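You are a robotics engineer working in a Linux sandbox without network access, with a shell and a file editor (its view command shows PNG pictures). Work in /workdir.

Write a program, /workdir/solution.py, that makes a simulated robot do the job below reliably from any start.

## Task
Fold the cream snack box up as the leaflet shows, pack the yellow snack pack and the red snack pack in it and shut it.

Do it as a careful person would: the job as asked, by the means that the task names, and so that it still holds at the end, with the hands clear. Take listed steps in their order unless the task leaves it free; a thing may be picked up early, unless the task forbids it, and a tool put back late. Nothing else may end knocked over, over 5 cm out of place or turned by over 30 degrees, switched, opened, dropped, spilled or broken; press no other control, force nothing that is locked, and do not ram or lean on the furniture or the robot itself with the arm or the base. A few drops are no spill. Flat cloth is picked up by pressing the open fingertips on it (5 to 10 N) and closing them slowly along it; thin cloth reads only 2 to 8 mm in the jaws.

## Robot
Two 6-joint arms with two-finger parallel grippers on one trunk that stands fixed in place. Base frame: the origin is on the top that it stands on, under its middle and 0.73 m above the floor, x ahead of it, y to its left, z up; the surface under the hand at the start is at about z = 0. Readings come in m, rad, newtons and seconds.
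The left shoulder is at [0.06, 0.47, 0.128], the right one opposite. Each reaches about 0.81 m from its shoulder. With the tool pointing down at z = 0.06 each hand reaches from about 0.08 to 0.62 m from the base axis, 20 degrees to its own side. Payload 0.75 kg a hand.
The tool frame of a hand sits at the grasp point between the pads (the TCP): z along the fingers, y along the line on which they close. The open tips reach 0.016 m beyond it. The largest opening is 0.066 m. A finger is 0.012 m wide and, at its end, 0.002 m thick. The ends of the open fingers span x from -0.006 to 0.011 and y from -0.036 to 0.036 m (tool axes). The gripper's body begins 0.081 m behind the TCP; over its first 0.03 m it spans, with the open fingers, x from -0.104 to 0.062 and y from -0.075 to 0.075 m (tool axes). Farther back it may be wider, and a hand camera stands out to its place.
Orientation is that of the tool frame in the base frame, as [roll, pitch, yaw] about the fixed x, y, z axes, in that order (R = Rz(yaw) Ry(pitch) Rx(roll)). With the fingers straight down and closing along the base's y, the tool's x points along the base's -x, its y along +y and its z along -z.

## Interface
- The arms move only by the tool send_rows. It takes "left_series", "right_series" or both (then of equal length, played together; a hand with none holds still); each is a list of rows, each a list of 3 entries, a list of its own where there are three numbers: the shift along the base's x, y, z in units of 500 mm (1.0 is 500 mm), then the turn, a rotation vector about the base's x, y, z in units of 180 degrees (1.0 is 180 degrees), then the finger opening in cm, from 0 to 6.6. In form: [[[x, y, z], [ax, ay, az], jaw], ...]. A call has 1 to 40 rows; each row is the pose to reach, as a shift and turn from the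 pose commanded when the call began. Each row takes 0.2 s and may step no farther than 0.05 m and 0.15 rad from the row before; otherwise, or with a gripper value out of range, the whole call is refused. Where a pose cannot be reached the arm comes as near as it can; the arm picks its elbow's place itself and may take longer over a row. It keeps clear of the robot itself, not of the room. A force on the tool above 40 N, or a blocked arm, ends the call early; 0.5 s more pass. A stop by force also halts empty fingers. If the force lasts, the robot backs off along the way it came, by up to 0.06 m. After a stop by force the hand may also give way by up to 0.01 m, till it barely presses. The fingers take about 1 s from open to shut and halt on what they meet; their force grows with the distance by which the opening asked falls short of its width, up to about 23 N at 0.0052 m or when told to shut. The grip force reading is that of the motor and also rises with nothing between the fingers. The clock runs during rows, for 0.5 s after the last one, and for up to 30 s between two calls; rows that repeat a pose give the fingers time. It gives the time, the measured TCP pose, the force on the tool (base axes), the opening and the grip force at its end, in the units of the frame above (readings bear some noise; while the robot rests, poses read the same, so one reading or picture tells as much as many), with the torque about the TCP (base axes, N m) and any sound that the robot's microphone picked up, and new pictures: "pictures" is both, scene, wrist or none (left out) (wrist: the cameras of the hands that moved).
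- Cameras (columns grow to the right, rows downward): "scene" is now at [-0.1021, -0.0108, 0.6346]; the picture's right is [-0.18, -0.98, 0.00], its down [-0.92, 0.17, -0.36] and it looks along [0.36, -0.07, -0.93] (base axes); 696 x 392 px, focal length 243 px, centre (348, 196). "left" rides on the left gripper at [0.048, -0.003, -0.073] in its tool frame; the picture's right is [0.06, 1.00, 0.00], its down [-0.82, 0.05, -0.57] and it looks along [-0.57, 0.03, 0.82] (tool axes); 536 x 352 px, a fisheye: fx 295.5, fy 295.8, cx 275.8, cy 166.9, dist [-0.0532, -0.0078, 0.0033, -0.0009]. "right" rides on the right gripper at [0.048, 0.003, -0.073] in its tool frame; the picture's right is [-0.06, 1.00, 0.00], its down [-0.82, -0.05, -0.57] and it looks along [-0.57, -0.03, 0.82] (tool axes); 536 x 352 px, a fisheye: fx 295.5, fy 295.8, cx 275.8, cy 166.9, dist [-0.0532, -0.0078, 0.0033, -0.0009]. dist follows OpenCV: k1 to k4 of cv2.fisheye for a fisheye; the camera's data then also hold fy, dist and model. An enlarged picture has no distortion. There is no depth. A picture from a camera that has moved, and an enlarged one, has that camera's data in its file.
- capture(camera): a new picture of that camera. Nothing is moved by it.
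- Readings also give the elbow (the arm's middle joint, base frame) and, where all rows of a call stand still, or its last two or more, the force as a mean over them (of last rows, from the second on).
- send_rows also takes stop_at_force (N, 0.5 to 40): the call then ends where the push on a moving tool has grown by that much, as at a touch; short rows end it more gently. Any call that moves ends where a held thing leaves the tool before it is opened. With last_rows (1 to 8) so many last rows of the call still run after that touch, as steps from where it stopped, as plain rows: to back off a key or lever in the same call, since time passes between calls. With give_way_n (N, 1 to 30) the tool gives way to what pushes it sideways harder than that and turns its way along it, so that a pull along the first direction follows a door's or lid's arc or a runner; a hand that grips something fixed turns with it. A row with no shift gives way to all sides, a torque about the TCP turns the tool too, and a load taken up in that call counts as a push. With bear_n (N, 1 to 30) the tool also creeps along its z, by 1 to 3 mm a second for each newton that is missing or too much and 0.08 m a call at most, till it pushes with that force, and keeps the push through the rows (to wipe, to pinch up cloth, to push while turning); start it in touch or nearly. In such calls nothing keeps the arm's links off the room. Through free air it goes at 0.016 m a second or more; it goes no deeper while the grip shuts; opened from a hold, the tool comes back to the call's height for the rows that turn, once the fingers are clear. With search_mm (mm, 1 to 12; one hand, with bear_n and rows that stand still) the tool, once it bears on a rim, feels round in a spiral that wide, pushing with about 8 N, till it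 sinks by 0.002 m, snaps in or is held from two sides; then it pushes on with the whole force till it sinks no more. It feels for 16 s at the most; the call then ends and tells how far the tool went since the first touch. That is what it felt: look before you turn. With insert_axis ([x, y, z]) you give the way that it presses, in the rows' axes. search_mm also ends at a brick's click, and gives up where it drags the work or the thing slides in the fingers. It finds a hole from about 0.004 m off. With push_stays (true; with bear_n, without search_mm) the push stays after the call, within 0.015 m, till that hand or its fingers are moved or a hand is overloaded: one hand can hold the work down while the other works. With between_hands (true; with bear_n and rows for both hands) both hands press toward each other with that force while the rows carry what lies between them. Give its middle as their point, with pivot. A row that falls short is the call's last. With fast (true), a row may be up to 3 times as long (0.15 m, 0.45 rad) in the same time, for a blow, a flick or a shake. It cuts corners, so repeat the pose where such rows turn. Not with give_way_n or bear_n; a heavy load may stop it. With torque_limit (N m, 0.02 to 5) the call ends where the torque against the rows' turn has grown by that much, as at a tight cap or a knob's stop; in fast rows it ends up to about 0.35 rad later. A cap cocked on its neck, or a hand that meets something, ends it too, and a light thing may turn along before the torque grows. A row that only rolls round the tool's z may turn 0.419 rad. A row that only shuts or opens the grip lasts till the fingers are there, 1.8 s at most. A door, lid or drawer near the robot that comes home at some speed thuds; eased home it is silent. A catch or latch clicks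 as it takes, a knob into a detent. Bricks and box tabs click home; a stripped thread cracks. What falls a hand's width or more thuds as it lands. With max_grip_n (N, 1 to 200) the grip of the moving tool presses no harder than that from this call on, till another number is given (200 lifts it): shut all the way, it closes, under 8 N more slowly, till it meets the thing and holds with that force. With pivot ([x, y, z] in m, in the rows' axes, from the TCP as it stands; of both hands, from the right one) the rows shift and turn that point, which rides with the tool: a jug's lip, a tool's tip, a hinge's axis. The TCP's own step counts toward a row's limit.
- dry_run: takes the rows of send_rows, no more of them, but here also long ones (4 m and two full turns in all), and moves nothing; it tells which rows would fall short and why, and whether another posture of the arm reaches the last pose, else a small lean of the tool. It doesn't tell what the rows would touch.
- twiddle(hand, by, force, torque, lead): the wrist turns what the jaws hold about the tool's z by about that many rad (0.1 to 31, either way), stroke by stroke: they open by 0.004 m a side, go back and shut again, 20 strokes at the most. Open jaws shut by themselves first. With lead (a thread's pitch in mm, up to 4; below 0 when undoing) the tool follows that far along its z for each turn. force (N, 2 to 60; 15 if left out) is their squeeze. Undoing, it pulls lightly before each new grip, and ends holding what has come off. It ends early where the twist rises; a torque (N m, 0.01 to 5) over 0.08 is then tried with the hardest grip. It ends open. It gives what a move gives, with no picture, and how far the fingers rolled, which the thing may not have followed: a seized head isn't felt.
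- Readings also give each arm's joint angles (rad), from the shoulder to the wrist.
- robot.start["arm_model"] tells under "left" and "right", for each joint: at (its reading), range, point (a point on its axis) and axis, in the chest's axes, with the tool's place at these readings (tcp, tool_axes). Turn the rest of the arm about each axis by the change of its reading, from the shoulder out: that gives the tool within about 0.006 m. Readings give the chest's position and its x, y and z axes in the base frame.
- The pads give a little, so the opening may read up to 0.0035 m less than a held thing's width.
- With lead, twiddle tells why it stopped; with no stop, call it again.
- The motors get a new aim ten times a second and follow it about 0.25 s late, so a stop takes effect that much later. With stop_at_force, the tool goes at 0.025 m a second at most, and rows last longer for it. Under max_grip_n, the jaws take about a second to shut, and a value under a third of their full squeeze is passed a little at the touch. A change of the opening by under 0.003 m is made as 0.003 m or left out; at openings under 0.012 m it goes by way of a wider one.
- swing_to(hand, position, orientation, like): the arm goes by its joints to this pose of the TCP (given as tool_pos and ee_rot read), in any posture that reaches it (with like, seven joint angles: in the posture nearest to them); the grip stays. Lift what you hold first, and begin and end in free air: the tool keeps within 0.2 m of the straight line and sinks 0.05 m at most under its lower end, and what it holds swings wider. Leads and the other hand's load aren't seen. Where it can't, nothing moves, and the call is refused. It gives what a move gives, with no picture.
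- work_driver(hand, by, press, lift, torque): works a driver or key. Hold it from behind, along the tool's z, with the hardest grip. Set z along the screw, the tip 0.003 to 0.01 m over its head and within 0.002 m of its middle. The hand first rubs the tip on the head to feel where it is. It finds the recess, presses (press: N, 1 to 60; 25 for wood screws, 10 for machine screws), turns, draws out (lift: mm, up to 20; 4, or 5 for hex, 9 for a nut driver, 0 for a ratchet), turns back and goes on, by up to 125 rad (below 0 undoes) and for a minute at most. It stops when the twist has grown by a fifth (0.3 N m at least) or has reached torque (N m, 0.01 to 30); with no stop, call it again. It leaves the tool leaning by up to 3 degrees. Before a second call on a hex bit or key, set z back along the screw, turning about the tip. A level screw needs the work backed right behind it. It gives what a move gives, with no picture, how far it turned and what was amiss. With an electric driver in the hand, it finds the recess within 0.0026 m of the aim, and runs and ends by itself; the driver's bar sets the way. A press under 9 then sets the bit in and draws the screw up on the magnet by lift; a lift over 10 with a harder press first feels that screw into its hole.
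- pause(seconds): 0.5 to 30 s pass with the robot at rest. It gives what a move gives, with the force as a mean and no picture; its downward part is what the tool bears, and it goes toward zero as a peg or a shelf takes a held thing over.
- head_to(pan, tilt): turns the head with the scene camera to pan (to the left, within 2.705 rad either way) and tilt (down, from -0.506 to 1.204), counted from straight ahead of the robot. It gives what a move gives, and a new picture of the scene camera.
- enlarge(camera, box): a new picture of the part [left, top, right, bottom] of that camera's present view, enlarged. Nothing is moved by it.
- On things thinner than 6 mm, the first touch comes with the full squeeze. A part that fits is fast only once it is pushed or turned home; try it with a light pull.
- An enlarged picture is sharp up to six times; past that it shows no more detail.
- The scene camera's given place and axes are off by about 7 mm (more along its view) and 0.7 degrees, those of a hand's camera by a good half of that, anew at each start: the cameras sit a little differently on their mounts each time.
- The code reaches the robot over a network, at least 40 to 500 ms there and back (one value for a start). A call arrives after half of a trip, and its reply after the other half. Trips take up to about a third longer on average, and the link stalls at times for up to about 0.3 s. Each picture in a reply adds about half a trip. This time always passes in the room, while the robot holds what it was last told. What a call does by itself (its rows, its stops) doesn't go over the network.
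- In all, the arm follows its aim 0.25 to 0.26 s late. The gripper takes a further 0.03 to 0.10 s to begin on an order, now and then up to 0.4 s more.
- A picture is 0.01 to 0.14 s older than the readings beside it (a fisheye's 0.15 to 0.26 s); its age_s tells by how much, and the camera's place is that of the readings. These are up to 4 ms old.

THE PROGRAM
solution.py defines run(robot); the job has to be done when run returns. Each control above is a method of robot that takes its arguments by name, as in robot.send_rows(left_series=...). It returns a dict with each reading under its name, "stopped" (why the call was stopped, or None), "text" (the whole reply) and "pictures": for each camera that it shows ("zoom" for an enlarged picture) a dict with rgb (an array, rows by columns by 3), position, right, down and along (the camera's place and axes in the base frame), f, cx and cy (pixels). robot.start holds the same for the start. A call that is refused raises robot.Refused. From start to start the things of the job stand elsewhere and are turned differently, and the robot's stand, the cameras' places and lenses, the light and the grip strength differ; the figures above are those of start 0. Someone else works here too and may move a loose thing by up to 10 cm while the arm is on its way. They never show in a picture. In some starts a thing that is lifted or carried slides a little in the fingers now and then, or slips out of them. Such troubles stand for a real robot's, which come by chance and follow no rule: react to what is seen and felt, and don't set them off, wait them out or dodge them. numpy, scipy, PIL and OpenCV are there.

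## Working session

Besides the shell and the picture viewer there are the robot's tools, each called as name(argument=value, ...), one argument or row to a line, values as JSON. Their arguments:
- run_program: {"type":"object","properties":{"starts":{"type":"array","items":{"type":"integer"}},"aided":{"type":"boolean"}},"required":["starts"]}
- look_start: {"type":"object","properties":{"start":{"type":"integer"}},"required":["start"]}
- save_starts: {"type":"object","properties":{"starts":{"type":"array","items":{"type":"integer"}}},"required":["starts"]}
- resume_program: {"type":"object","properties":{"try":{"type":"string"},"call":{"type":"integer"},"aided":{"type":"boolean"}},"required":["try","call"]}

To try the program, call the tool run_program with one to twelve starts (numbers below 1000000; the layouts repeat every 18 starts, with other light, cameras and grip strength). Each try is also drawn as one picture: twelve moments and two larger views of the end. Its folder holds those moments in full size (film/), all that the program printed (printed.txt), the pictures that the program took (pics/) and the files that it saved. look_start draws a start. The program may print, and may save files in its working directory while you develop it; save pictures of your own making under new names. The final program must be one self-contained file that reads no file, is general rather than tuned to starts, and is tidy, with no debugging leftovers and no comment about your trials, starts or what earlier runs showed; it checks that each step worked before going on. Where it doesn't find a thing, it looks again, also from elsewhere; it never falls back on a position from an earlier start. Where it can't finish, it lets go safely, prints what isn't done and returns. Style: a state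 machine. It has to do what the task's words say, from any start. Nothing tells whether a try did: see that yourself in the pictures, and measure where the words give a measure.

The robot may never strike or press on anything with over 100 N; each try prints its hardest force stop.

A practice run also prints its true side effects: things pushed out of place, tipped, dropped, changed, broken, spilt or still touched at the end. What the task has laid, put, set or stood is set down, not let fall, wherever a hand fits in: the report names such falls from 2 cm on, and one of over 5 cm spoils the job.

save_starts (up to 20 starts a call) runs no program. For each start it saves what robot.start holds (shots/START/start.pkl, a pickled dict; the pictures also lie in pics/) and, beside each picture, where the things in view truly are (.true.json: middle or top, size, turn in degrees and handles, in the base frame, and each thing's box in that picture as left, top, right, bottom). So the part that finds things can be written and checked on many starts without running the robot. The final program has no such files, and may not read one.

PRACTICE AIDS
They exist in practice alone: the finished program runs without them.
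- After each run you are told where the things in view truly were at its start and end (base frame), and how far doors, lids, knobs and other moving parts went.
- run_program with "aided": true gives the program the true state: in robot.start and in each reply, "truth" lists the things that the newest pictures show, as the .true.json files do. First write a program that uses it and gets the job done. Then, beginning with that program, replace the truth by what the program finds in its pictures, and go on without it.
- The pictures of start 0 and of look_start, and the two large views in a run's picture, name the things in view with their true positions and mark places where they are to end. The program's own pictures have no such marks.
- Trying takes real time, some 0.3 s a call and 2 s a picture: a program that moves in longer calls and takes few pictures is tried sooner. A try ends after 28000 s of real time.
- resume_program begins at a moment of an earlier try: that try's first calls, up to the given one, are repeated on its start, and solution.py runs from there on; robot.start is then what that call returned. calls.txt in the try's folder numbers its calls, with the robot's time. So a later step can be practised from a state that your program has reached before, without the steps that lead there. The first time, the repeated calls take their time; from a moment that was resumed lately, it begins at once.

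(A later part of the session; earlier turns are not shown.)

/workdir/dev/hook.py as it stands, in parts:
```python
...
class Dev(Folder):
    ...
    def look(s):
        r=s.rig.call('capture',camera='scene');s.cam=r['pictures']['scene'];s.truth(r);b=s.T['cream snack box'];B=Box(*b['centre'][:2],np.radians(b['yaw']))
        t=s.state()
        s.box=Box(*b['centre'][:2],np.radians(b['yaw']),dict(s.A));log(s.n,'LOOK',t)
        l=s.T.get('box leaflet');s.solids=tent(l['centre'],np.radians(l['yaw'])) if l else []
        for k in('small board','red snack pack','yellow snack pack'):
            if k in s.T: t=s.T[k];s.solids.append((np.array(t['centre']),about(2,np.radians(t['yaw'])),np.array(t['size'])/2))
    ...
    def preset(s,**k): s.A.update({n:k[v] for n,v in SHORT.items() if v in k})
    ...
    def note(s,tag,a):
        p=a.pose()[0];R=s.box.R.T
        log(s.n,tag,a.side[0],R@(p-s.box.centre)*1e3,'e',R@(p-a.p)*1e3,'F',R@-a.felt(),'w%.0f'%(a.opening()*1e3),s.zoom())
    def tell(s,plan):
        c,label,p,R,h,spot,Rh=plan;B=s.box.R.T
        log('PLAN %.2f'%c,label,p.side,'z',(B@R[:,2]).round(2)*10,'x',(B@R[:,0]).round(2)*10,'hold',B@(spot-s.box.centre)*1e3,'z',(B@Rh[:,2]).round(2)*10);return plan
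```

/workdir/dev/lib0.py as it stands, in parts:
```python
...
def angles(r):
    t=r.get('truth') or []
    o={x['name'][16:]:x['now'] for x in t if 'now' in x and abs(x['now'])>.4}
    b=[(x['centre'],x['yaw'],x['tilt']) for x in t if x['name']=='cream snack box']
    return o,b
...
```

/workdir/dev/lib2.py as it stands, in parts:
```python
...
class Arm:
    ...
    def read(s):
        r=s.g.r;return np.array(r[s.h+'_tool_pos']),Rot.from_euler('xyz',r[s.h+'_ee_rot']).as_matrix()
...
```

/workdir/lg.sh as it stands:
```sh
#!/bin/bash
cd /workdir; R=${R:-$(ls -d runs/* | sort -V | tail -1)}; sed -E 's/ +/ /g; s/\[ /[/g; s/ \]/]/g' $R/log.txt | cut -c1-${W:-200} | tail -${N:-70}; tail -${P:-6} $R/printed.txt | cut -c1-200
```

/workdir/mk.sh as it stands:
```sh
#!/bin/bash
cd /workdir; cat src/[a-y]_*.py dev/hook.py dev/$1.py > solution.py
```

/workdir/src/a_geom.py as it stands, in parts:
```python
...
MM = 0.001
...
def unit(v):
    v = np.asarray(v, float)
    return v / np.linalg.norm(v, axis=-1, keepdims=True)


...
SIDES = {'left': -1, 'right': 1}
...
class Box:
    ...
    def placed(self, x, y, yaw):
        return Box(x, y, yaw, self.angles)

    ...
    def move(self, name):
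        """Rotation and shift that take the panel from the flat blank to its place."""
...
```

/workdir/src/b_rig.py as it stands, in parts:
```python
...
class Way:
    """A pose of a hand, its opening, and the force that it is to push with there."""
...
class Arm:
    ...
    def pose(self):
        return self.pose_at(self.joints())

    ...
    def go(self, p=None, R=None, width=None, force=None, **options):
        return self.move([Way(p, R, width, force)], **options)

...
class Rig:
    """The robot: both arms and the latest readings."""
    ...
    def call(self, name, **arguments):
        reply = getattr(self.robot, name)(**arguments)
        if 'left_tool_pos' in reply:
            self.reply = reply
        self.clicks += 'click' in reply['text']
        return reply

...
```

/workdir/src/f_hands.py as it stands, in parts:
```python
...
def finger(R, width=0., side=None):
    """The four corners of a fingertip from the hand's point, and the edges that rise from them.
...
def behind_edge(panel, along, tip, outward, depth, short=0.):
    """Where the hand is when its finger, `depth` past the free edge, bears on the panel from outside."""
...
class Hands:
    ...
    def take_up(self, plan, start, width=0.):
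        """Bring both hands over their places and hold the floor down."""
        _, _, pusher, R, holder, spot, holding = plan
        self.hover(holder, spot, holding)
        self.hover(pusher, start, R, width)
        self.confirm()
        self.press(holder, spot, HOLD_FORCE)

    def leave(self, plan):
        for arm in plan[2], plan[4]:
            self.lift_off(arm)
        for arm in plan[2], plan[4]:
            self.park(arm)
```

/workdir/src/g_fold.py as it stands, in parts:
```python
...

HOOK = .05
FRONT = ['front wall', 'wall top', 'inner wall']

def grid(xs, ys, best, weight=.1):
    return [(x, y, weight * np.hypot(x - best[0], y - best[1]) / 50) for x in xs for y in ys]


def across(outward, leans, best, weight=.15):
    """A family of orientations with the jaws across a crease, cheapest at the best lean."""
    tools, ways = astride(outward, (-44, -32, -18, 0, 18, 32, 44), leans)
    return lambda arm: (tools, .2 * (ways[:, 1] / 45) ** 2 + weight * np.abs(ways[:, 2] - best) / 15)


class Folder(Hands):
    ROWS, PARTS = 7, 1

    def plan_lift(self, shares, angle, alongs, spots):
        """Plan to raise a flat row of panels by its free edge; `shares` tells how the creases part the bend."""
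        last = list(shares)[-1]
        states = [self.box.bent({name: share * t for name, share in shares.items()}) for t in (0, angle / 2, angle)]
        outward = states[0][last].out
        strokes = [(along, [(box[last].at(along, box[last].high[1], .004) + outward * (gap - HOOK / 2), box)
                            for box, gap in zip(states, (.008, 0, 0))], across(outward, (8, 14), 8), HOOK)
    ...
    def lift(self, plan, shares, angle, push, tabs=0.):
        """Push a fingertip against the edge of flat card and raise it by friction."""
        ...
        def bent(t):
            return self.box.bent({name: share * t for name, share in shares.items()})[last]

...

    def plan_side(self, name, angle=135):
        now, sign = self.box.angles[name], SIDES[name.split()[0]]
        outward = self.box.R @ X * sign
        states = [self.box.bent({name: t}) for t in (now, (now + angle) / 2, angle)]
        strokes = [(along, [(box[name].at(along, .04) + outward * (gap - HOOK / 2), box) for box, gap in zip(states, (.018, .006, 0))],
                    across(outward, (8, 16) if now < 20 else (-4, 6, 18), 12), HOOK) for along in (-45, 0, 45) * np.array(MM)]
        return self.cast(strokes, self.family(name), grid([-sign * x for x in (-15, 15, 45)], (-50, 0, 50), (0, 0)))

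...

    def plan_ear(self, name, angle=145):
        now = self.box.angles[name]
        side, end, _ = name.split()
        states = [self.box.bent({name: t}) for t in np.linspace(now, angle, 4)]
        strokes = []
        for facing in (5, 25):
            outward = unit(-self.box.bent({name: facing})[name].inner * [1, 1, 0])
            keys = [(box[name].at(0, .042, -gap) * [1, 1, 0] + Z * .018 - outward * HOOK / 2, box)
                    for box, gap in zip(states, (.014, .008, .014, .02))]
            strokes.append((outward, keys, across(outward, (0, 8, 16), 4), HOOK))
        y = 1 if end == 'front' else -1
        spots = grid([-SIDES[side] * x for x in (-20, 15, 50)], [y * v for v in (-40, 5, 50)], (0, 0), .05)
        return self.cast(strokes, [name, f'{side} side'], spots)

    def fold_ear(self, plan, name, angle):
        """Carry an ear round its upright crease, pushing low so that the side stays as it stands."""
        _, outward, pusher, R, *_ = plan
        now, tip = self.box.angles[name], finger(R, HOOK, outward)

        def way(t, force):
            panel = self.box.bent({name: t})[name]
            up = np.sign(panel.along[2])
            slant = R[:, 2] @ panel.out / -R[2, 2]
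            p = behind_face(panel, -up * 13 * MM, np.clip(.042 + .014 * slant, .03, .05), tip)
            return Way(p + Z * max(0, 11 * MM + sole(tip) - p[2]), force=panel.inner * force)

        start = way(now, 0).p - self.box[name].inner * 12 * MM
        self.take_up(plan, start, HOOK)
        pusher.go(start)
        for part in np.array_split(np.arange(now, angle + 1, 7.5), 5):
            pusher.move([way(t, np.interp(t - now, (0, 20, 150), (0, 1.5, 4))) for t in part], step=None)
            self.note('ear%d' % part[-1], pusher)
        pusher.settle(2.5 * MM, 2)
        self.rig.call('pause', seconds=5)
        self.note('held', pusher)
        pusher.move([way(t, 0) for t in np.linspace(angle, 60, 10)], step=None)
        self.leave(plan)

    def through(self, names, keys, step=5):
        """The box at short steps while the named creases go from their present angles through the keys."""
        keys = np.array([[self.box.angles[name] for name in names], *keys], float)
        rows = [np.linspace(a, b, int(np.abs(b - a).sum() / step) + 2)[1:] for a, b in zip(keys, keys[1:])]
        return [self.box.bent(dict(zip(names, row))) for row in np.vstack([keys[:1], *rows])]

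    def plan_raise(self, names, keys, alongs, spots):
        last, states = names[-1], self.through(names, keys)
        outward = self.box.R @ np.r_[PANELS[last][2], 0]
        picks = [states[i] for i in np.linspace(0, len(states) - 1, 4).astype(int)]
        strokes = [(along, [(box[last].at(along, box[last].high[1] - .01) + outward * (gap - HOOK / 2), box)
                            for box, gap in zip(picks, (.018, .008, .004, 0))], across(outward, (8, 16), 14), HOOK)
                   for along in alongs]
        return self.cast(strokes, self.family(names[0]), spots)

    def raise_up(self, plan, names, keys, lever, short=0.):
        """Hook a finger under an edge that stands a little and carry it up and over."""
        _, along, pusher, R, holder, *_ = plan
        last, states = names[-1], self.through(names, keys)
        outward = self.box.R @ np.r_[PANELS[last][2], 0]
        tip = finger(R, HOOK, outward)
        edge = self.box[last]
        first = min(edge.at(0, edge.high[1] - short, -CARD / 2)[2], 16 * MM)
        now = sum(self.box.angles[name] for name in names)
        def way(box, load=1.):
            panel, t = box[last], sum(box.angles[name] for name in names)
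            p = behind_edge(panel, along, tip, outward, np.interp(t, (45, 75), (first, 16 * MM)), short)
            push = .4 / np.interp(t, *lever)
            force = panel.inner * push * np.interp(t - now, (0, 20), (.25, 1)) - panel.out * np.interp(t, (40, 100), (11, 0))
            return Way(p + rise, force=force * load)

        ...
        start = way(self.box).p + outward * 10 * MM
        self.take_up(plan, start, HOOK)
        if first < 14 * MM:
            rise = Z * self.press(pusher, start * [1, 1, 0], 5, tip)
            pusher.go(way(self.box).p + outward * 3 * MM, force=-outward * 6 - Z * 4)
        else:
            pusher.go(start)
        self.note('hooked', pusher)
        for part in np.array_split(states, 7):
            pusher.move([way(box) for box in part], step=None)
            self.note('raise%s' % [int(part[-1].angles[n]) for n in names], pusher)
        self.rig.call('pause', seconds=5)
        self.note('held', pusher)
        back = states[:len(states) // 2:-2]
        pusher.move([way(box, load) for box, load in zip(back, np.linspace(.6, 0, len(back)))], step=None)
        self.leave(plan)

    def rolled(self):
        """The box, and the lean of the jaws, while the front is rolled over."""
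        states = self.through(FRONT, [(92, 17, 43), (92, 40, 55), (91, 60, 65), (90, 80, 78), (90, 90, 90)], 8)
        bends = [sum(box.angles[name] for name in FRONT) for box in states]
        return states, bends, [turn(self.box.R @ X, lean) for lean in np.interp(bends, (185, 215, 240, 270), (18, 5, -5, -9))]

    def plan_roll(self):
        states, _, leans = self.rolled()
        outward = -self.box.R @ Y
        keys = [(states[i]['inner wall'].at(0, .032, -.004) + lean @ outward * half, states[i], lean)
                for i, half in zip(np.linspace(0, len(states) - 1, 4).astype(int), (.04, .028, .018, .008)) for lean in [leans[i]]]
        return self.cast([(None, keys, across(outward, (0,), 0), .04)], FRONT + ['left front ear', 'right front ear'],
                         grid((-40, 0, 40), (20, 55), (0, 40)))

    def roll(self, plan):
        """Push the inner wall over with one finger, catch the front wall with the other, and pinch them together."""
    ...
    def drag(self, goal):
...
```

```bash
cd /workdir && N=60 P=0 ./lg.sh
```

```text
1 LOOK LS76 RS75 LF79 RF79 LB79 RB78 F53 T8.0 I30 @195,-195,2 172/0
6 LOOK LS76 RS75 LF79 RF79 LB79 RB78 F53 T8.0 I30 @195,-195,2 172/0
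PLAN 1.83 None left z [-5.3 -0. -8.5] x [-8.5 0. 5.3] hold [0. 55. 3.] z [1.6 -2. -9.7]
12 roll106 w56 l [1.2 -132.4 78.5] e [1.2 1.1 1.] F [-1. 4.4 -0.9] w56 LS76 RS75 LF81 RF81 F63 T8.6 I32 @195,-195,1 172/0
14 roll129 w56 l [2.6 -105. 73.7] e [2.6 2.3 -4.2] F [-0.6 3.3 0.] w56 LS76 RS75 LF87 RF87 F81 T10 I35 @195,-195,1 172/0
16 roll152 w56 l [3.1 -84.7 63.7] e [3.1 -2.1 -6.2] F [-2.3 9.3 -5.4] w56 LS76 RS76 LF93 RF95 F91 T12 I51 @195,-195,1 172/0
18 roll173 w55 l [1.6 -78.2 55.9] e [1.6 -2.7 -2.4] F [-3.2 13.9 -13.1] w55 LS77 RS77 LF93 RF95 F91 T12 I69 @195,-195,1 172/0
20 roll194 w45 l [1. -70.7 53.5] e [1. -1.4 5.4] F [-5.3 13.4 -18.8] w44 LS78 RS78 LF93 RF95 F91 T14 I76 @195,-195,1 172/0
22 roll216 w36 l [0.6 -67.1 53.7] e [0.6 2.5 15.1] F [-3.8 9.6 -19.7] w36 LS79 RS79 LF93 RF95 F91 T15 I81 @195,-195,1 172/0
24 roll235 w28 l [0.8 -67.9 51.6] e [0.8 5.3 20.8] F [-2.9 5.8 -21.1] w34 LS80 RS81 LF91 RF93 F91 T11 I94 @195,-195,1 172/0
26 roll255 w19 l [0.6 -71.2 49.2] e [0.6 8. 25.5] F [-3.3 5.2 -21.4] w28 LS81 RS82 LF90 RF90 F90 T11 I105 @195,-195,1 172/0
28 roll270 w11 l [0.6 -73.4 48.5] e [0.6 10.8 27.8] F [-1.8 1.5 -20.3] w25 LS82 RS82 LF90 RF90 F90 T12 I108 @195,-195,1 172/0
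30 pinch l [0.3 -76.1 47.8] e [0.3 8.1 27.1] F [-2. 1.6 -22.9] w17 LS84 RS84 LF91 RF91 F90 T15 I118 @195,-195,1 172/0
32 down l [0.6 -76.4 47.] e [0.6 7.8 26.3] F [-0.8 6. -27.9] w17 LS85 RS85 LF90 RF90 F90 T17 I119 @195,-195,1 172/0
35 open l [0.1 -75.8 47.3] e [-0.5 0.7 0.2] F [0.8 -2.4 -3.4] w30 LS85 RS85 LF89 RF89 F89 T14 I115 @195,-195,1 172/0
left LS81 RS81 LF81 RF80 F53 T8.3 I70 @195,-195,2 172/0
45 LOOK LS81 RS81 LF81 RF80 F53 T8.3 I70 @195,-195,2 172/0
```

```bash
cd /workdir
cat > dev/e24.py <<'E'
def run(robot):
    f=Dev(Rig(robot));f.preset(LS=81,RS=80);f.start(True)
    for name,hold in (('left side',5),('right side',30)):
        plan=f.tell(f.plan_side(name,145));_,along,pusher,R,holder,*_=plan
        now,outward=f.box.angles[name],f.box.R@X*SIDES[name.split()[0]];tip=finger(R,HOOK,outward)
        def way(t,F):
            panel=f.box.bent({name:t})[name]
            return Way(behind_edge(panel,along,tip,outward,.012),force=panel.inner*F)
        start=way(now,0).p+outward*.01;f.take_up(plan,start,HOOK);pusher.go(start)
        pusher.move([way(t,np.interp(t,(80,100),(2,7))) for t in np.arange(now,136,5)],step=None);f.note('135',pusher)
        for t,F in ((140,11),(143,16),(146,21),(149,26),(150,30)):
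            pusher.move([way(t,F)]*2,step=None);f.note('%d %dN'%(t,F),pusher)
        f.rig.call('pause',seconds=hold);f.note('held',pusher)
        pusher.move([way(t,np.interp(t,(90,135,150),(0,5,16))) for t in np.linspace(150,65,14)],step=None)
        f.leave(plan)
E
./mk.sh e24
```

```text
(no output)
```

resume_program(
  try="038_start6",
  call=180,
  aided=true,
)

```text
start 6: the program ran to its end; ended at 495 s after 63 calls; force stops 0; side effects: order box right front ear is still touched; picture: runs/045_start6/film.png
truly, at the start (base frame, m): cream snack box middle [0.135, -0.14, 0.002], turned -180.0 degrees; yellow snack pack middle [0.164, 0.227, 0.02], turned -94.0 degrees; cream snack box inside top [0.135, -0.142, 0.003], turned -180.0 degrees; red snack pack middle [0.16, 0.133, 0.02], turned -90.0 degrees; box leaflet middle [0.461, -0.215, 0.133], turned -86.0 degrees; cream snack box left side middle [0.255, -0.139, 0.002], turned to 0.0 degrees (shut 90.0, open 0.0); cream snack box left back ear middle [0.255, -0.251, 0.002], turned to 0.0 degrees (shut 90.0, open 0.0); cream snack box left front ear middle [0.254, -0.027, 0.002], turned to -0.0 degrees (shut 90.0, open 0.0); small board middle [0.162, 0.18, 0.005], turned -92.0 degrees; cream snack box back wall middle [0.135, -0.252, 0.002], turned to -0.0 degrees (shut 90.0, open 0.0); cream snack box front wall middle [0.135, -0.028, 0.002], turned to -0.0 degrees (shut 90.0, open 0.0); cream snack box inner wall middle [0.134, 0.03, 0.002], turned to -0.0 degrees (shut 90.0, open 0.0); cream snack box left lid wing middle [0.245, -0.362, 0.002], turned to 0.0 degrees (shut 90.0, open 0.0); cream snack box wall top middle [0.135, 0.001, 0.002], turned to -0.0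 degrees (shut 90.0, open 0.0); cream snack box lid middle [0.136, -0.359, 0.002], turned to 0.0 degrees (shut 90.0, open 0.0); cream snack box right side middle [0.015, -0.14, 0.002], turned to 0.0 degrees (shut 90.0, open 0.0)
truly, at the end (base frame, m): cream snack box middle [0.174, -0.154, 0.002], turned 179.0 degrees; yellow snack pack middle [0.164, 0.227, 0.02], turned -94.0 degrees; cream snack box inside top [0.174, -0.155, 0.003], turned 179.0 degrees; red snack pack middle [0.16, 0.133, 0.02], turned -90.0 degrees; cream snack box left lid wing middle [0.28, -0.378, 0.002], turned to 0.1 degrees (shut 90.0, open 0.0); box leaflet middle [0.461, -0.215, 0.133], turned -86.0 degrees; cream snack box left back ear middle [0.283, -0.26, 0.029], turned to -42.5 degrees (shut 90.0, open 0.0); cream snack box lid flap middle [0.169, -0.475, 0.002], turned to 0.0 degrees (shut 90.0, open 0.0); cream snack box lid middle [0.171, -0.373, 0.002], turned to -0.0 degrees (shut 90.0, open 0.0); cream snack box back wall middle [0.172, -0.266, 0.002], turned to 0.0 degrees (shut 90.0, open 0.0); cream snack box left side middle [0.266, -0.155, 0.027], turned to 94.9 degrees (shut 90.0, open 0.0)
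truly, parts that move: cream snack box left side turns from 90 (shut) to 0 (open) degrees: 0 at the start, 0 to 160.7 on the way, 94.9 at the end; cream snack box left back ear turns from 90 (shut) to 0 (open) degrees: 0 at the start, -77.7 to 0 on the way, -42.5 at the end; cream snack box left front ear turns from 90 (shut) to 0 (open) degrees: -0 at the start, -77.7 to -0 on the way, -42.5 at the end; cream snack box back wall turns from 90 (shut) to 0 (open) degrees: -0 at the start, -0 to 0.1 on the way, 0 at the end; cream snack box front wall turns from 90 (shut) to 0 (open) degrees: -0 at the start, -0 to 0.2 on the way, 0.2 at the end; cream snack box inner wall turns from 90 (shut) to 0 (open) degrees: -0 at the start, -0 to 0.1 on the way, 0 at the end; cream snack box left lid wing turns from 90 (shut) to 0 (open) degrees: 0 at the start, 0 to 0.1 on the way, 0.1 at the end; cream snack box wall top turns from 90 (shut) to 0 (open) degrees: -0 at the start, -0.1 to -0 on the way, -0.1 at the end
```

```bash
cd /workdir && N=60 P=0 ./lg.sh
```

```text
1 LOOK LS81 RS80 LB-1.0 @174,-152,2 179/0
6 LOOK LS81 RS80 LB-1.0 @174,-152,2 179/0
PLAN 0.19 0.045 right z [2.9 -3.1 -9.] x [1. 9.5 -2.9] hold [15. 0. 3.] z [-0.9 4.9 -8.7]
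12 135 r [-44.6 39.8 40.2] e [2.5 0.5 -1.] F [3.3 1.9 -0.3] w50 LS133 RS80 LF-1.0 RF-1.1 LB-1.0 RB-1.1 @174,-153,2 179/0
14 140 11N r [-42. 40.2 37.8] e [0.6 0.9 0.8] F [6. 0.9 -5.8] w51 LS138 RS80 LF-5.9 RF-1.1 LB-5.9 RB-1.1 @174,-153,1 179/0
16 143 16N r [-40.2 40.4 35.8] e [1.1 1.1 0.3] F [7.8 1.8 -8.2] w51 LS142 RS80 LF-15 RF-1.1 LB-15 RB-1.1 @174,-153,1 179/0
18 146 21N r [-39. 40.7 33.9] e [1.1 1.4 0.] F [8.7 1.7 -12.9] w51 LS145 RS80 LF-23 RF-1.1 LB-23 RB-1.1 @174,-153,1 179/0
20 149 26N r [-37. 40.8 31.5] e [1.8 1.5 -0.6] F [9.6 3.5 -16.7] w51 LS150 RS80 LF-37 RF-1.1 LB-37 RB-1.1 @174,-153,1 179/0
22 150 30N r [-33.8 41.1 26.1] e [4.7 1.8 -5.5] F [12.5 5.6 -13.] w51 LS160 RS80 LF-72 RF-1.1 LB-72 RB-1.1 @173,-153,1 179/0
24 held r [-32.6 41.6 25.2] e [5.9 2.3 -6.3] F [11.4 4.6 -16.5] w51 LS161 RS80 LF-78 RF-1.1 LB-78 RB-1.1 @173,-153,1 178/0
left LS95 RS80 LF-43 RF-1.1 LB-43 RB-1.1 @173,-153,2 178/0
PLAN 0.21 -0.045 right z [-3.1 0. -9.5] x [0. 10. 0.] hold [-15. -0. 3.] z [1.5 4.8 -8.7]
40 135 r [43. 39.7 38.5] e [-1.4 0.7 0.9] F [-1.3 -0.2 -5.3] w50 LS95 RS135 LF-43 RF-1.3 LB-43 RB-1.2 @173,-153,2 178/0
42 140 11N r [40.8 39.5 36.1] e [-1.2 0.5 0.9] F [-4.9 0.3 -7.4] w50 LS95 RS139 LF-43 RF-8.6 LB-43 RB-8.6 @173,-153,1 178/0
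44 143 16N r [39.1 39.7 34.1] e [-1.6 0.7 0.4] F [-4.7 1. -11.3] w50 LS95 RS143 LF-43 RF-18 LB-43 RB-17 @173,-153,1 178/0
46 146 21N r [37. 39.8 31.8] e [-2.4 0.8 -0.3] F [-5.8 -0.1 -14.5] w50 LS95 RS148 LF-43 RF-28 LB-43 RB-28 @173,-153,1 178/0
48 149 26N r [35.2 39.9 28.4] e [-3.1 0.9 -1.9] F [-6. 3.9 -14.5] w50 LS95 RS152 LF-43 RF-48 LB-43 RB-47 @173,-153,1 178/0
50 150 30N r [32.9 40.4 24.9] e [-5. 1.4 -4.8] F [-5.2 7.8 -11.3] w50 LS95 RS158 LF-43 RF-69 LB-43 RB-69 @173,-153,1 179/0
52 held r [31.4 42.3 23.9] e [-6.5 3.3 -5.9] F [-4.3 5.9 -11.1] w50 LS95 RS160 LF-42 RF-75 LB-42 RB-75 @174,-154,1 179/0
left LS95 RS96 LF-42 RF-42 LB-42 RB-43 @174,-154,2 179/0
```

```bash
cd /workdir
python - <<'E'
s=open('src/g_fold.py').read()
a=s.index("    def plan_side(");b=s.index("    def plan_ear(")
s=s[:a]+s[b:]
s=s.replace("def raise_up(self, plan, names, keys, lever, short=0.):","def raise_up(self, plan, names, keys, pushes, hold, short=0.):")
s=s.replace("push = .4 / np.interp(t, *lever)","push = np.interp(t, *pushes)")
s=s.replace("""        for part in np.array_split(states, 7):
            pusher.move([way(box) for box in part], step=None)
            self.note('raise%s' % [int(part[-1].angles[n]) for n in names], pusher)
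        self.rig.call('pause', seconds=5)
        self.note('held', pusher)
        back = states[:len(states) // 2:-2]
        pusher.move([way(box, load) for box, load in zip(back, np.linspace(.6, 0, len(back)))], step=None)
""","""        for part in np.array_split(states, self.PARTS):
            pusher.move([way(box) for box in part], step=None)
            self.note('raise%s' % [int(part[-1].angles[n]) for n in names], pusher)
        self.rig.call('pause', seconds=hold)
        self.note('held', pusher)
        total = np.array([sum(box.angles[name] for name in names) for box in states])
        back = [box for box, t in zip(states, total) if t > .5 * total[-1]][::-2]
        pusher.move([way(box, load) for box, load in zip(back, np.linspace(.6, 0, len(back)))], step=None)
""")
s=s.replace("across(outward, (8, 16), 14), HOOK)","across(outward, (8, 16) if self.box.angles[names[0]] < 20 else (-4, 6, 16), 12), HOOK)")
s=s.replace("for part in np.array_split(np.arange(now, angle + 1, 7.5), 5):","for part in np.array_split(np.linspace(now, angle, 21), self.PARTS):")
s=s.replace("ROWS, PARTS = 7, 1","ROWS, PARTS = 8, 2")
open('src/g_fold.py','w').write(s)
E
cat > dev/e25.py <<'E'
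def run(robot):
    f=Dev(Rig(robot));f.preset(LS=81,RS=80);f.start(True)
    for name,s in (('left side',-1),('right side',1)):
        keys=[(60,),(135,),(141,),(145,),(148,)]
        f.box=f.box.bent({name:66})
        f.raise_up(f.tell(f.plan_raise([name],keys[1:],(-.045,0,.045),grid([-s*x for x in (-15,15,45)],(-50,0,50),(0,0)))),[name],keys[1:],((135,148),(8,24)),10);f.look()
    for name in ('left back ear','right back ear'):
        f.fold_ear(f.tell(f.plan_ear(name)),name,145);f.look()
    f.drag(f.box.placed(.21,-.17,np.radians(165)));f.look()
    for name in ('left front ear','right front ear'):
        f.fold_ear(f.tell(f.plan_ear(name)),name,145);f.look()
E
./mk.sh e25
```

```text
(no output)
```

resume_program(
  try="038_start6",
  call=180,
  aided=true,
)

```text
start 6: the program crashed; ended at 498 s after 57 calls; force stops 1, the hardest at 47 N; side effects: order box is still touched; order box left side is still touched; picture: runs/046_start6/film.png
truly, at the start (base frame, m): cream snack box middle [0.135, -0.14, 0.002], turned -180.0 degrees; yellow snack pack middle [0.164, 0.227, 0.02], turned -94.0 degrees; cream snack box inside top [0.135, -0.142, 0.003], turned -180.0 degrees; red snack pack middle [0.16, 0.133, 0.02], turned -90.0 degrees; box leaflet middle [0.461, -0.215, 0.133], turned -86.0 degrees; cream snack box left side middle [0.255, -0.139, 0.002], turned to 0.0 degrees (shut 90.0, open 0.0); cream snack box left back ear middle [0.255, -0.251, 0.002], turned to 0.0 degrees (shut 90.0, open 0.0); cream snack box left front ear middle [0.254, -0.027, 0.002], turned to -0.0 degrees (shut 90.0, open 0.0); small board middle [0.162, 0.18, 0.005], turned -92.0 degrees; cream snack box back wall middle [0.135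, -0.252, 0.002], turned to -0.0 degrees (shut 90.0, open 0.0); cream snack box front wall middle [0.135, -0.028, 0.002], turned to -0.0 degrees (shut 90.0, open 0.0); cream snack box inner wall middle [0.134, 0.03, 0.002], turned to -0.0 degrees (shut 90.0, open 0.0); cream snack box left lid wing middle [0.245, -0.362, 0.002], turned to 0.0 degrees (shut 90.0, open 0.0); cream snack box wall top middle [0.135, 0.001, 0.002], turned to -0.0 degrees (shut 90.0, open 0.0); cream snack box lid middle [0.136, -0.359, 0.002], turned to 0.0 degrees (shut 90.0, open 0.0); cream snack box right side middle [0.015, -0.14, 0.002], turned to 0.0 degrees (shut 90.0, open 0.0)
truly, at the end (base frame, m): cream snack box middle [0.173, -0.153, 0.002], turned 179.0 degrees; yellow snack pack middle [0.164, 0.227, 0.02], turned -94.0 degrees; cream snack box inside top [0.173, -0.155, 0.003], turned 179.0 degrees; red snack pack middle [0.16, 0.133, 0.02], turned -90.0 degrees; cream snack box left back ear middle [0.284, -0.262, 0.025], turned to -35.6 degrees (shut 90.0, open 0.0); cream snack box front wall middle [0.176, -0.041, 0.002], turned to 0.2 degrees (shut 90.0, open 0.0); cream snack box wall top middle [0.176, -0.012, 0.002], turned to -0.1 degrees (shut 90.0, open 0.0); cream snack box right side middle [0.08, -0.151, 0.027], turned to 91.7 degrees (shut 90.0, open 0.0); cream snack box right front ear middle [0.068, -0.042, 0.027], turned to -30.1 degrees (shut 90.0, open 0.0); cream snack box left side middle [0.27, -0.155, 0.027], turned to 83.1 degrees (shut 90.0, open 0.0); cream snack box inner wall middle [0.177, 0.017, 0.002], turned to 0.0 degrees (shut 90.0, open 0.0); cream snack box back wall middle [0.171, -0.265, 0.002], turned to 0.3 degrees (shut 90.0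, open 0.0); cream snack box left front ear middle [0.29, -0.048, 0.025], turned to -35.6 degrees (shut 90.0, open 0.0); cream snack box left lid wing middle [0.278, -0.378, 0.002], turned to 0.1 degrees (shut 90.0, open 0.0); box leaflet middle [0.461, -0.215, 0.133], turned -86.0 degrees; cream snack box right back ear middle [0.063, -0.258, 0.027], turned to -30.1 degrees (shut 90.0, open 0.0)
truly, parts that move: cream snack box left side turns from 90 (shut) to 0 (open) degrees: 0 at the start, 0 to 157.3 on the way, 83.1 at the end; cream snack box left back ear turns from 90 (shut) to 0 (open) degrees: 0 at the start, -66.6 to 0 on the way, -35.6 at the end; cream snack box left front ear turns from 90 (shut) to 0 (open) degrees: -0 at the start, -66.7 to -0 on the way, -35.6 at the end; cream snack box back wall turns from 90 (shut) to 0 (open) degrees: -0 at the start, -0 to 0.3 on the way, 0.3 at the end; cream snack box front wall turns from 90 (shut) to 0 (open) degrees: -0 at the start, -0 to 0.2 on the way, 0.2 at the end; cream snack box inner wall turns from 90 (shut) to 0 (open) degrees: -0 at the start, -0 to 0.1 on the way, 0 at the end; cream snack box left lid wing turns from 90 (shut) to 0 (open) degrees: 0 at the start, 0 to 0.1 on the way, 0.1 at the end; cream snack box wall top turns from 90 (shut) to 0 (open) degrees: -0 at the start, -0.1 to -0 on the way, -0.1 at the end
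Traceback (most recent call last):
  File "solution.py", line 913, in run
    f.fold_ear(f.tell(f.plan_ear(name)),name,145);f.look()
    ~~~~~~~~~~^^^^^^^^^^^^^^^^^^^^^^^^^^^^^^^^^^^
  File "solution.py", line 696, in fold_ear
    pusher.go(start)
    ~~~~~~~~~^^^^^^^
  File "solution.py", line 272, in go
    return self.move([Way(p, R, width, force)], **options)
           ~~~~~~~~~^^^^^^^^^^^^^^^^^^^^^^^^^^^^^^^^^^^^^^
  File "solution.py", line 269, in move
    return self.rig.move({self: ways}, **options)
           ~~~~~~~~~~~~~^^^^^^^^^^^^^^^^^^^^^^^^^
  File "solution.py", line 326, in move
    raise Retry(reply['stopped'] or 'a pose was out of reach')
<run_path>.Retry: stopped in row 4 (right hand): the force on the tool passed its limit at 47 N (the readings are from after the stop); the commanded pose is now the measured one
```

```bash
cd /workdir && N=60 P=0 ./lg.sh | grep -v LOOK
```

```text
PLAN 0.17 0.045 right z [2.6 -3.1 -9.1] x [-0.9 -9.5 3.] hold [15. 0. 3.] z [-0.9 4.9 -8.7]
12 hooked r [-97.4 39.2 43.5] e [-0.1 -0.1 2.4] F [0.8 -0.4 -1.1] w50 LS81 RS80 LF-1.0 RF-1.1 LB-1.0 RB-1.1 @174,-153,2 179/0
14 raise[110] r [-55. 40.1 40.8] e [5.4 0.8 -2.5] F [4.3 1. 0.2] w50 LS116 RS80 LF-1.0 RF-1.1 LB-1.0 RB-1.1 @174,-153,2 179/0
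16 raise[148] r [-40.9 41.1 30.4] e [1.5 1.8 0.6] F [7.3 -1.1 -19.2] w50 LS144 RS80 LF-18 RF-1.1 LB-18 RB-1.1 @174,-153,1 179/0
18 held r [-35.2 42. 23.5] e [7.2 2.7 -6.3] F [9.1 3.5 -6.4] w51 LS157 RS80 LF-67 RF-1.1 LB-67 RB-1.1 @173,-153,1 179/0
left LS93 RS80 LF-36 RF-1.1 LB-36 RB-1.1 @173,-153,2 179/0
PLAN 0.19 -0.045 right z [-2.8 -0. -9.6] x [0. 10. -0.] hold [-15. -50. 3.] z [0.7 2.5 -9.7]
35 hooked r [97.6 39. 40.5] e [0.5 -0. 1.3] F [-0.1 0.6 -0.6] w50 LS93 RS80 LF-36 RF-1.1 LB-36 RB-1.1 @173,-153,2 179/0
37 raise[110] r [55.6 40. 41.4] e [-4.3 1. -0.1] F [-2.2 1.3 -0.2] w50 LS93 RS115 LF-36 RF-1.1 LB-36 RB-1.1 @173,-153,2 179/0
39 raise[148] r [40.3 39.7 29.2] e [-1.5 0.7 1.2] F [-8.1 0.9 -20.5] w50 LS93 RS146 LF-36 RF-22 LB-36 RB-22 @173,-153,1 179/0
41 held r [37. 40.7 24.6] e [-4.8 1.7 -3.4] F [-3.5 5.6 -8.5] w50 LS93 RS154 LF-36 RF-57 LB-36 RB-56 @173,-153,2 179/0
left LS93 RS92 LF-36 RF-30 LB-36 RB-30 @173,-153,2 179/0
PLAN 0.13 [0.9 -0.4 0.] right z [1.3 -0.6 -9.9] x [4.2 9.1 0.] hold [15. -50. 3.] z [-1.7 2. -9.7]
!! 57 stopped in row 4 (right hand): the force on the tool passed its limit at 47 N (the readings are from after the stop); the commanded pose is now the measured one
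```

```bash
cd /workdir && python - <<'E'
s=open('src/g_fold.py').read()
a=s.index("    def plan_ear(");b=s.index("    def through(")
e=s[a:b].replace('HOOK','WIDE').replace("for facing in (5, 25):","for facing in (8, 22):")
s=s[:a]+e+s[b:]
s=s.replace("HOOK = .05\n","HOOK, WIDE = .05, .064\n")
s=s.replace("""        self.rig.call('pause', seconds=hold)
        self.note('held', pusher)
        total =""","""        if jam:
            goal = way(states[-1])
            pusher.go(force=goal.force * jam / pushes[1][-1])
            for _ in range(10):
                self.note('jam', pusher)
                if (pusher.pose()[0] - goal.p) @ unit(goal.force) > 2 * MM:
                    break
                self.rig.call('pause', seconds=.5)
            pusher.move([goal])
        self.rig.call('pause', seconds=hold)
        self.note('held', pusher)
        total =""").replace("pushes, hold, short=0.):","pushes, hold, short=0., jam=0):")
open('src/g_fold.py','w').write(s)
E
sed -i 's/keys=\[(60,),(135,),(141,),(145,),(148,)\]/keys=[(60,),(149,)]/; s/((135,148),(8,24)),10)/((135,148),(8,10)),10,jam=20)/' dev/e25.py; ./mk.sh e25
```

```text
(no output)
```

resume_program(
  try="038_start6",
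  call=180,
  aided=true,
)

```text
start 6: the program ran to its end; ended at 709 s after 167 calls; force stops 0; side effects: none; picture: runs/047_start6/film.png
truly, at the start (base frame, m): cream snack box middle [0.135, -0.14, 0.002], turned -180.0 degrees; yellow snack pack middle [0.164, 0.227, 0.02], turned -94.0 degrees; cream snack box inside top [0.135, -0.142, 0.003], turned -180.0 degrees; red snack pack middle [0.16, 0.133, 0.02], turned -90.0 degrees; box leaflet middle [0.461, -0.215, 0.133], turned -86.0 degrees; cream snack box left side middle [0.255, -0.139, 0.002], turned to 0.0 degrees (shut 90.0, open 0.0); cream snack box left back ear middle [0.255, -0.251, 0.002], turned to 0.0 degrees (shut 90.0, open 0.0); cream snack box left front ear middle [0.254, -0.027, 0.002], turned to -0.0 degrees (shut 90.0, open 0.0); small board middle [0.162, 0.18, 0.005], turned -92.0 degrees; cream snack box back wall middle [0.135, -0.252, 0.002], turned to -0.0 degrees (shut 90.0, open 0.0); cream snack box front wall middle [0.135, -0.028, 0.002], turned to -0.0 degrees (shut 90.0, open 0.0); cream snack box inner wall middle [0.134, 0.03, 0.002], turned to -0.0 degrees (shut 90.0, open 0.0); cream snack box left lid wing middle [0.245, -0.362, 0.002], turned to 0.0 degrees (shut 90.0, open 0.0); cream snack box wall top middle [0.135, 0.001, 0.002], turned to -0.0 degrees (shut 90.0, open 0.0); cream snack box lid middle [0.136, -0.359, 0.002], turned to 0.0 degrees (shut 90.0, open 0.0); cream snack box right side middle [0.015, -0.14, 0.002], turned to 0.0 degrees (shut 90.0, open 0.0)
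truly, at the end (base frame, m): cream snack box middle [0.199, -0.171, 0.002], turned 169.0 degrees; yellow snack pack middle [0.164, 0.227, 0.02], turned -94.0 degrees; cream snack box inside top [0.199, -0.173, 0.003], turned 169.0 degrees; red snack pack middle [0.16, 0.133, 0.02], turned -90.0 degrees; cream snack box left lid wing middle [0.264, -0.41, 0.002], turned to 0.1 degrees (shut 90.0, open 0.0); box leaflet middle [0.461, -0.215, 0.133], turned -86.0 degrees; cream snack box left back ear middle [0.252, -0.271, 0.032], turned to 80.9 degrees (shut 90.0, open 0.0); cream snack box lid middle [0.157, -0.386, 0.002], turned to -0.0 degrees (shut 90.0, open 0.0); cream snack box lid flap middle [0.138, -0.487, 0.002], turned to 0.1 degrees (shut 90.0, open 0.0); cream snack box left side middle [0.296, -0.19, 0.027], turned to 79.1 degrees (shut 90.0, open 0.0); cream snack box back wall middle [0.178, -0.281, 0.002], turned to 0.0 degrees (shut 90.0, open 0.0)
truly, parts that move: cream snack box left side turns from 90 (shut) to 0 (open) degrees: 0 at the start, 0 to 148.5 on the way, 79.1 at the end; cream snack box left back ear turns from 90 (shut) to 0 (open) degrees: 0 at the start, -35.7 to 144.7 on the way, 80.9 at the end; cream snack box left front ear turns from 90 (shut) to 0 (open) degrees: -0 at the start, -35.8 to 141.2 on the way, 78.4 at the end; cream snack box back wall turns from 90 (shut) to 0 (open) degrees: -0 at the start, -0 to 0.2 on the way, 0 at the end; cream snack box front wall turns from 90 (shut) to 0 (open) degrees: -0 at the start, -0 to 0.2 on the way, 0 at the end; cream snack box inner wall turns from 90 (shut) to 0 (open) degrees: -0 at the start, -0 to 0.1 on the way, 0.1 at the end; cream snack box left lid wing turns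 from 90 (shut) to 0 (open) degrees: 0 at the start, 0 to 0.2 on the way, 0.1 at the end; cream snack box wall top turns from 90 (shut) to 0 (open) degrees: -0 at the start, -0.1 to -0 on the way, -0.1 at the end
```

```bash
cd /workdir && N=80 P=0 ./lg.sh | grep -v LOOK | sed 's/ @.*//'
```

```text
PLAN 0.17 0.045 right z [2.6 -3.1 -9.1] x [-0.9 -9.5 3.] hold [15. 0. 3.] z [-0.9 4.9 -8.7]
12 hooked r [-97.5 39.8 43.2] e [-0.1 0.5 2.1] F [0.7 0.6 -2.2] w50 LS81 RS80 LF-1.0 RF-1.1 LB-1.0 RB-1.1
14 raise[105] r [-57.3 40.3 41.5] e [6.3 1. -2.7] F [4.3 2.2 0.4] w50 LS112 RS80 LF-1.0 RF-1.1 LB-1.0 RB-1.1
16 raise[149] r [-43.5 40.2 31.6] e [-1.5 0.9 2.3] F [3. -2.5 -13.7] w50 LS140 RS80 LF-9.2 RF-1.1 LB-9.1 RB-1.1
18 jam r [-41.5 40.6 29.4] e [0.5 1.3 0.1] F [6.6 -2.4 -19.1] w50 LS145 RS80 LF-21 RF-1.1 LB-21 RB-1.1
20 jam r [-40.4 40.6 28.] e [1.5 1.3 -1.3] F [6.5 -1.5 -16.] w50 LS147 RS80 LF-29 RF-1.1 LB-29 RB-1.1
22 jam r [-40. 40.5 27.5] e [1.9 1.2 -1.8] F [6.8 0.4 -14.7] w50 LS148 RS80 LF-34 RF-1.1 LB-34 RB-1.1
25 held r [-40. 40.4 27.8] e [2. 1.1 -1.5] F [3.7 0.6 -8.6] w50 LS148 RS80 LF-35 RF-1.1 LB-35 RB-1.1
left LS88 RS80 LF-18 RF-1.1 LB-18 RB-1.1
PLAN 0.19 -0.045 right z [-2.8 -0. -9.6] x [0. 10. -0.] hold [-45. -50. 3.] z [0.6 2.5 -9.7]
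42 hooked r [97.5 39.8 40.4] e [0.4 0.8 1.1] F [0.2 0.6 -0.9] w50 LS88 RS80 LF-18 RF-1.1 LB-18 RB-1.1
44 raise[105] r [59. 41.1 41.4] e [-4.1 2.1 -1.] F [-3. 2.2 0.4] w51 LS88 RS110 LF-18 RF-1.1 LB-18 RB-1.1
46 raise[149] r [42.3 40.9 29.9] e [0.9 1.9 2.4] F [-4.3 -4.8 -18.5] w50 LS88 RS142 LF-18 RF-14 LB-18 RB-14
48 jam r [39.8 40.9 27.2] e [-1.7 1.9 -0.3] F [-6.5 -1.6 -16.9] w50 LS88 RS148 LF-18 RF-29 LB-18 RB-29
50 jam r [39. 40.8 26.3] e [-2.5 1.8 -1.2] F [-4.7 -0.6 -15.5] w50 LS88 RS150 LF-18 RF-40 LB-18 RB-40
53 held r [39. 40.9 25.9] e [-2.5 1.9 -1.6] F [-2.6 -0.3 -9.5] w50 LS88 RS150 LF-18 RF-44 LB-18 RB-44
left LS88 RS90 LF-18 RF-23 LB-18 RB-23
PLAN 0.14 [0.9 -0.4 -0.] right z [1.3 -0.5 -9.9] x [3.7 9.3 -0.] hold [50. -50. 3.] z [-0.3 2.6 -9.7]
70 ear63 r [-31.2 96.8 20.8] e [-0.6 -1.8 0.6] F [2.9 0.7 0.7] w64 LS88 RS90 LF-18 RF-23 LB56 RB-23
72 ear145 r [-21.1 49.5 24.4] e [-4.3 -2.5 3.7] F [-1.2 -3.5 -0.2] w64 LS89 RS90 LF-18 RF-23 LB145 RB-23
75 held r [-15.4 52. 21.3] e [1.4 -0.1 0.6] F [-0.5 -0.9 -1.7] w64 LS88 RS90 LF-18 RF-23 LB140 RB-23
left LS83 RS90 LF-18 RF-23 LB81 RB-23
PLAN 0.14 [-0.9 -0.4 -0.] right z [-1.3 -0.5 -9.9] x [-3.7 9.3 0.] hold [-50. -50. 3.] z [0.6 2.5 -9.7]
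93 ear61 r [31.5 96. 21.6] e [1. -3.2 2.4] F [-1.7 -2.3 0.1] w64 LS83 RS90 LF-18 RF-23 LB81 RB58
95 ear145 r [16.9 50. 21.1] e [2.3 -3.1 1.8] F [-0. -2.9 -1.2] w64 LS83 RS92 LF-18 RF-23 LB81 RB142
98 held r [15. 52.4 19.] e [0.4 -0.6 -0.3] F [0.3 -1. -1.8] w64 LS83 RS90 LF-18 RF-23 LB81 RB140
left LS83 RS85 LF-18 RF-23 LB81 RB82
PLAN 1.90 [1. 0.2 -0.] left z [-1.2 2.9 -9.5] x [3.6 -8.8 -3.1] hold [50. 50. 3.] z [0. 0. -10.]
127 ear63 l [-34.5 -92.2 19.] e [1.1 1.2 0.9] F [-1.3 4.4 1.6] w64 LS86 RS85 LF58 RF-23 LB81 RB81
129 ear145 l [-37.7 -44.4 20.2] e [-6.1 -2.4 1.6] F [-2.9 5.4 0.9] w64 LS81 RS85 LF141 RF-23 LB81 RB81
133 held l [-32.7 -43.5 17.1] e [-1. -1.4 -1.5] F [1. 0.5 -1.9] w64 LS80 RS85 LF136 RF-23 LB81 RB81
left LS79 RS85 LF78 RF-23 LB81 RB81
PLAN 0.21 [-0.8 0.5 -0.] left z [-0.1 3.4 -9.4] x [-4. -8.7 -3.1] hold [-15. 50. 3.] z [0. 0. -10.]
150 ear61 l [35.8 -92.8 23.3] e [1.3 2.3 1.8] F [-2.1 3.4 -0.6] w64 LS79 RS85 LF78 RF57 LB81 RB81
152 ear145 l [36.4 -39.6 23.8] e [9.8 3.4 1.6] F [-1.6 4.4 -0.3] w64 LS79 RS82 LF78 RF147 LB81 RB81
156 held l [26.8 -40.9 22.6] e [0.2 2.2 0.4] F [-1.7 2.8 -0.3] w64 LS79 RS81 LF78 RF135 LB81 RB81
left LS79 RS81 LF78 RF76 LB81 RB81
```

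```bash
cd /workdir && cat > dev/e26.py <<'E'
def run(robot):
    f=Dev(Rig(robot));f.preset(LS=79,RS=81,LF=78,RF=76,LB=81,RB=81);f.start(True)
    f.HIDE='LB RB'.split();f.PARTS=1
    for name,s in (('left side',-1),('right side',1)):
        keys=[(94,)]
        f.raise_up(f.tell(f.plan_raise([name],keys,(-.02,.02),grid([-s*x for x in (-15,15,45)],(-30,0,30),(0,0)))),[name],keys,((0,100),(4,4)),.5);f.look()
    sh=dict(zip(FRONT,(0,.45,.55)));f.PARTS=2
    spots=grid((-30,0,30),(-30,10,50),(0,10))
    f.lift(f.tell(f.plan_lift(sh,22,(0,),spots)),sh,22,24,3*MM);f.look()
    if sum(f.box.angles[n] for n in FRONT)<2.5: return
    keys=[(20,10,14),(60,10,14),(92,12,14)];f.PARTS=5
    f.raise_up(f.tell(f.plan_raise(FRONT,keys,(0,),spots)),FRONT,keys,((0,100),(4,4.5)),3,3*MM);f.look()
    if f.box.angles['front wall']<35: return
    f.roll(f.tell(f.plan_roll()));f.look()
E
python - <<'E'
s=open('/workdir/src/g_fold.py').read()
s=s.replace("""        total = np.array([sum(box.angles[name] for name in names) for box in states])
        back = [box for box, t in zip(states, total) if t > .5 * total[-1]][::-2]
""","""        back = [states[-1].bent({name: states[-1].angles[name] * t for name in names}) for t in np.linspace(1, .45, 10)]
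""")
s=s.replace("[(92, 17, 43), (92, 40, 55), (91, 60, 65), (90, 80, 78), (90, 90, 90)]","[(92, 18, 22), (92, 60, 32), (91, 72, 54), (90, 82, 76), (90, 90, 90)]")
open('/workdir/src/g_fold.py','w').write(s)
E
./mk.sh e26; tail -2 runs/047_start6/calls.txt
```

```text
346 708.6 s swing_to
347 708.6 s capture
```

resume_program(
  try="047_start6",
  call=347,
  aided=true,
)

```text
start 6: the program ran to its end; ended at 915 s after 131 calls; force stops 0; side effects: none; picture: runs/048_start6/film.png
truly, at the start (base frame, m): cream snack box middle [0.135, -0.14, 0.002], turned -180.0 degrees; yellow snack pack middle [0.164, 0.227, 0.02], turned -94.0 degrees; cream snack box inside top [0.135, -0.142, 0.003], turned -180.0 degrees; red snack pack middle [0.16, 0.133, 0.02], turned -90.0 degrees; box leaflet middle [0.461, -0.215, 0.133], turned -86.0 degrees; cream snack box left side middle [0.255, -0.139, 0.002], turned to 0.0 degrees (shut 90.0, open 0.0); cream snack box left back ear middle [0.255, -0.251, 0.002], turned to 0.0 degrees (shut 90.0, open 0.0); cream snack box left front ear middle [0.254, -0.027, 0.002], turned to -0.0 degrees (shut 90.0, open 0.0); small board middle [0.162, 0.18, 0.005], turned -92.0 degrees; cream snack box back wall middle [0.135, -0.252, 0.002], turned to -0.0 degrees (shut 90.0, open 0.0); cream snack box front wall middle [0.135, -0.028, 0.002], turned to -0.0 degrees (shut 90.0, open 0.0); cream snack box inner wall middle [0.134, 0.03, 0.002], turned to -0.0 degrees (shut 90.0, open 0.0); cream snack box left lid wing middle [0.245, -0.362, 0.002], turned to 0.0 degrees (shut 90.0, open 0.0); cream snack box wall top middle [0.135, 0.001, 0.002], turned to -0.0 degrees (shut 90.0, open 0.0);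 cream snack box lid middle [0.136, -0.359, 0.002], turned to 0.0 degrees (shut 90.0, open 0.0); cream snack box right side middle [0.015, -0.14, 0.002], turned to 0.0 degrees (shut 90.0, open 0.0)
truly, at the end (base frame, m): cream snack box middle [0.199, -0.172, 0.002], turned 169.0 degrees; yellow snack pack middle [0.164, 0.227, 0.02], turned -94.0 degrees; cream snack box inside top [0.199, -0.174, 0.003], turned 169.0 degrees; red snack pack middle [0.16, 0.133, 0.02], turned -90.0 degrees; cream snack box left lid wing middle [0.263, -0.412, 0.002], turned to 0.1 degrees (shut 90.0, open 0.0); box leaflet middle [0.461, -0.215, 0.133], turned -86.0 degrees; cream snack box left back ear middle [0.248, -0.271, 0.028], turned to 80.8 degrees (shut 90.0, open 0.0); cream snack box lid middle [0.157, -0.387, 0.002], turned to -0.1 degrees (shut 90.0, open 0.0); cream snack box lid flap middle [0.137, -0.488, 0.002], turned to 0.1 degrees (shut 90.0, open 0.0); cream snack box left side middle [0.292, -0.191, 0.027], turned to 87.7 degrees (shut 90.0, open 0.0); cream snack box back wall middle [0.177, -0.282, 0.002], turned to 0.1 degrees (shut 90.0, open 0.0)
truly, parts that move: cream snack box left side turns from 90 (shut) to 0 (open) degrees: 0 at the start, 0 to 148.5 on the way, 87.7 at the end; cream snack box left back ear turns from 90 (shut) to 0 (open) degrees: 0 at the start, -35.7 to 144.7 on the way, 80.8 at the end; cream snack box left front ear turns from 90 (shut) to 0 (open) degrees: -0 at the start, -35.8 to 141.2 on the way, 85.5 at the end; cream snack box back wall turns from 90 (shut) to 0 (open) degrees: -0 at the start, -0 to 0.4 on the way, 0.1 at the end; cream snack box front wall turns from 90 (shut) to 0 (open) degrees: -0 at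 the start, -0 to 92.5 on the way, 51.4 at the end; cream snack box inner wall turns from 90 (shut) to 0 (open) degrees: -0 at the start, -0 to 123.1 on the way, 67.7 at the end; cream snack box left lid wing turns from 90 (shut) to 0 (open) degrees: 0 at the start, 0 to 0.2 on the way, 0.1 at the end; cream snack box wall top turns from 90 (shut) to 0 (open) degrees: -0 at the start, -0.1 to 59.4 on the way, 29.2 at the end
```

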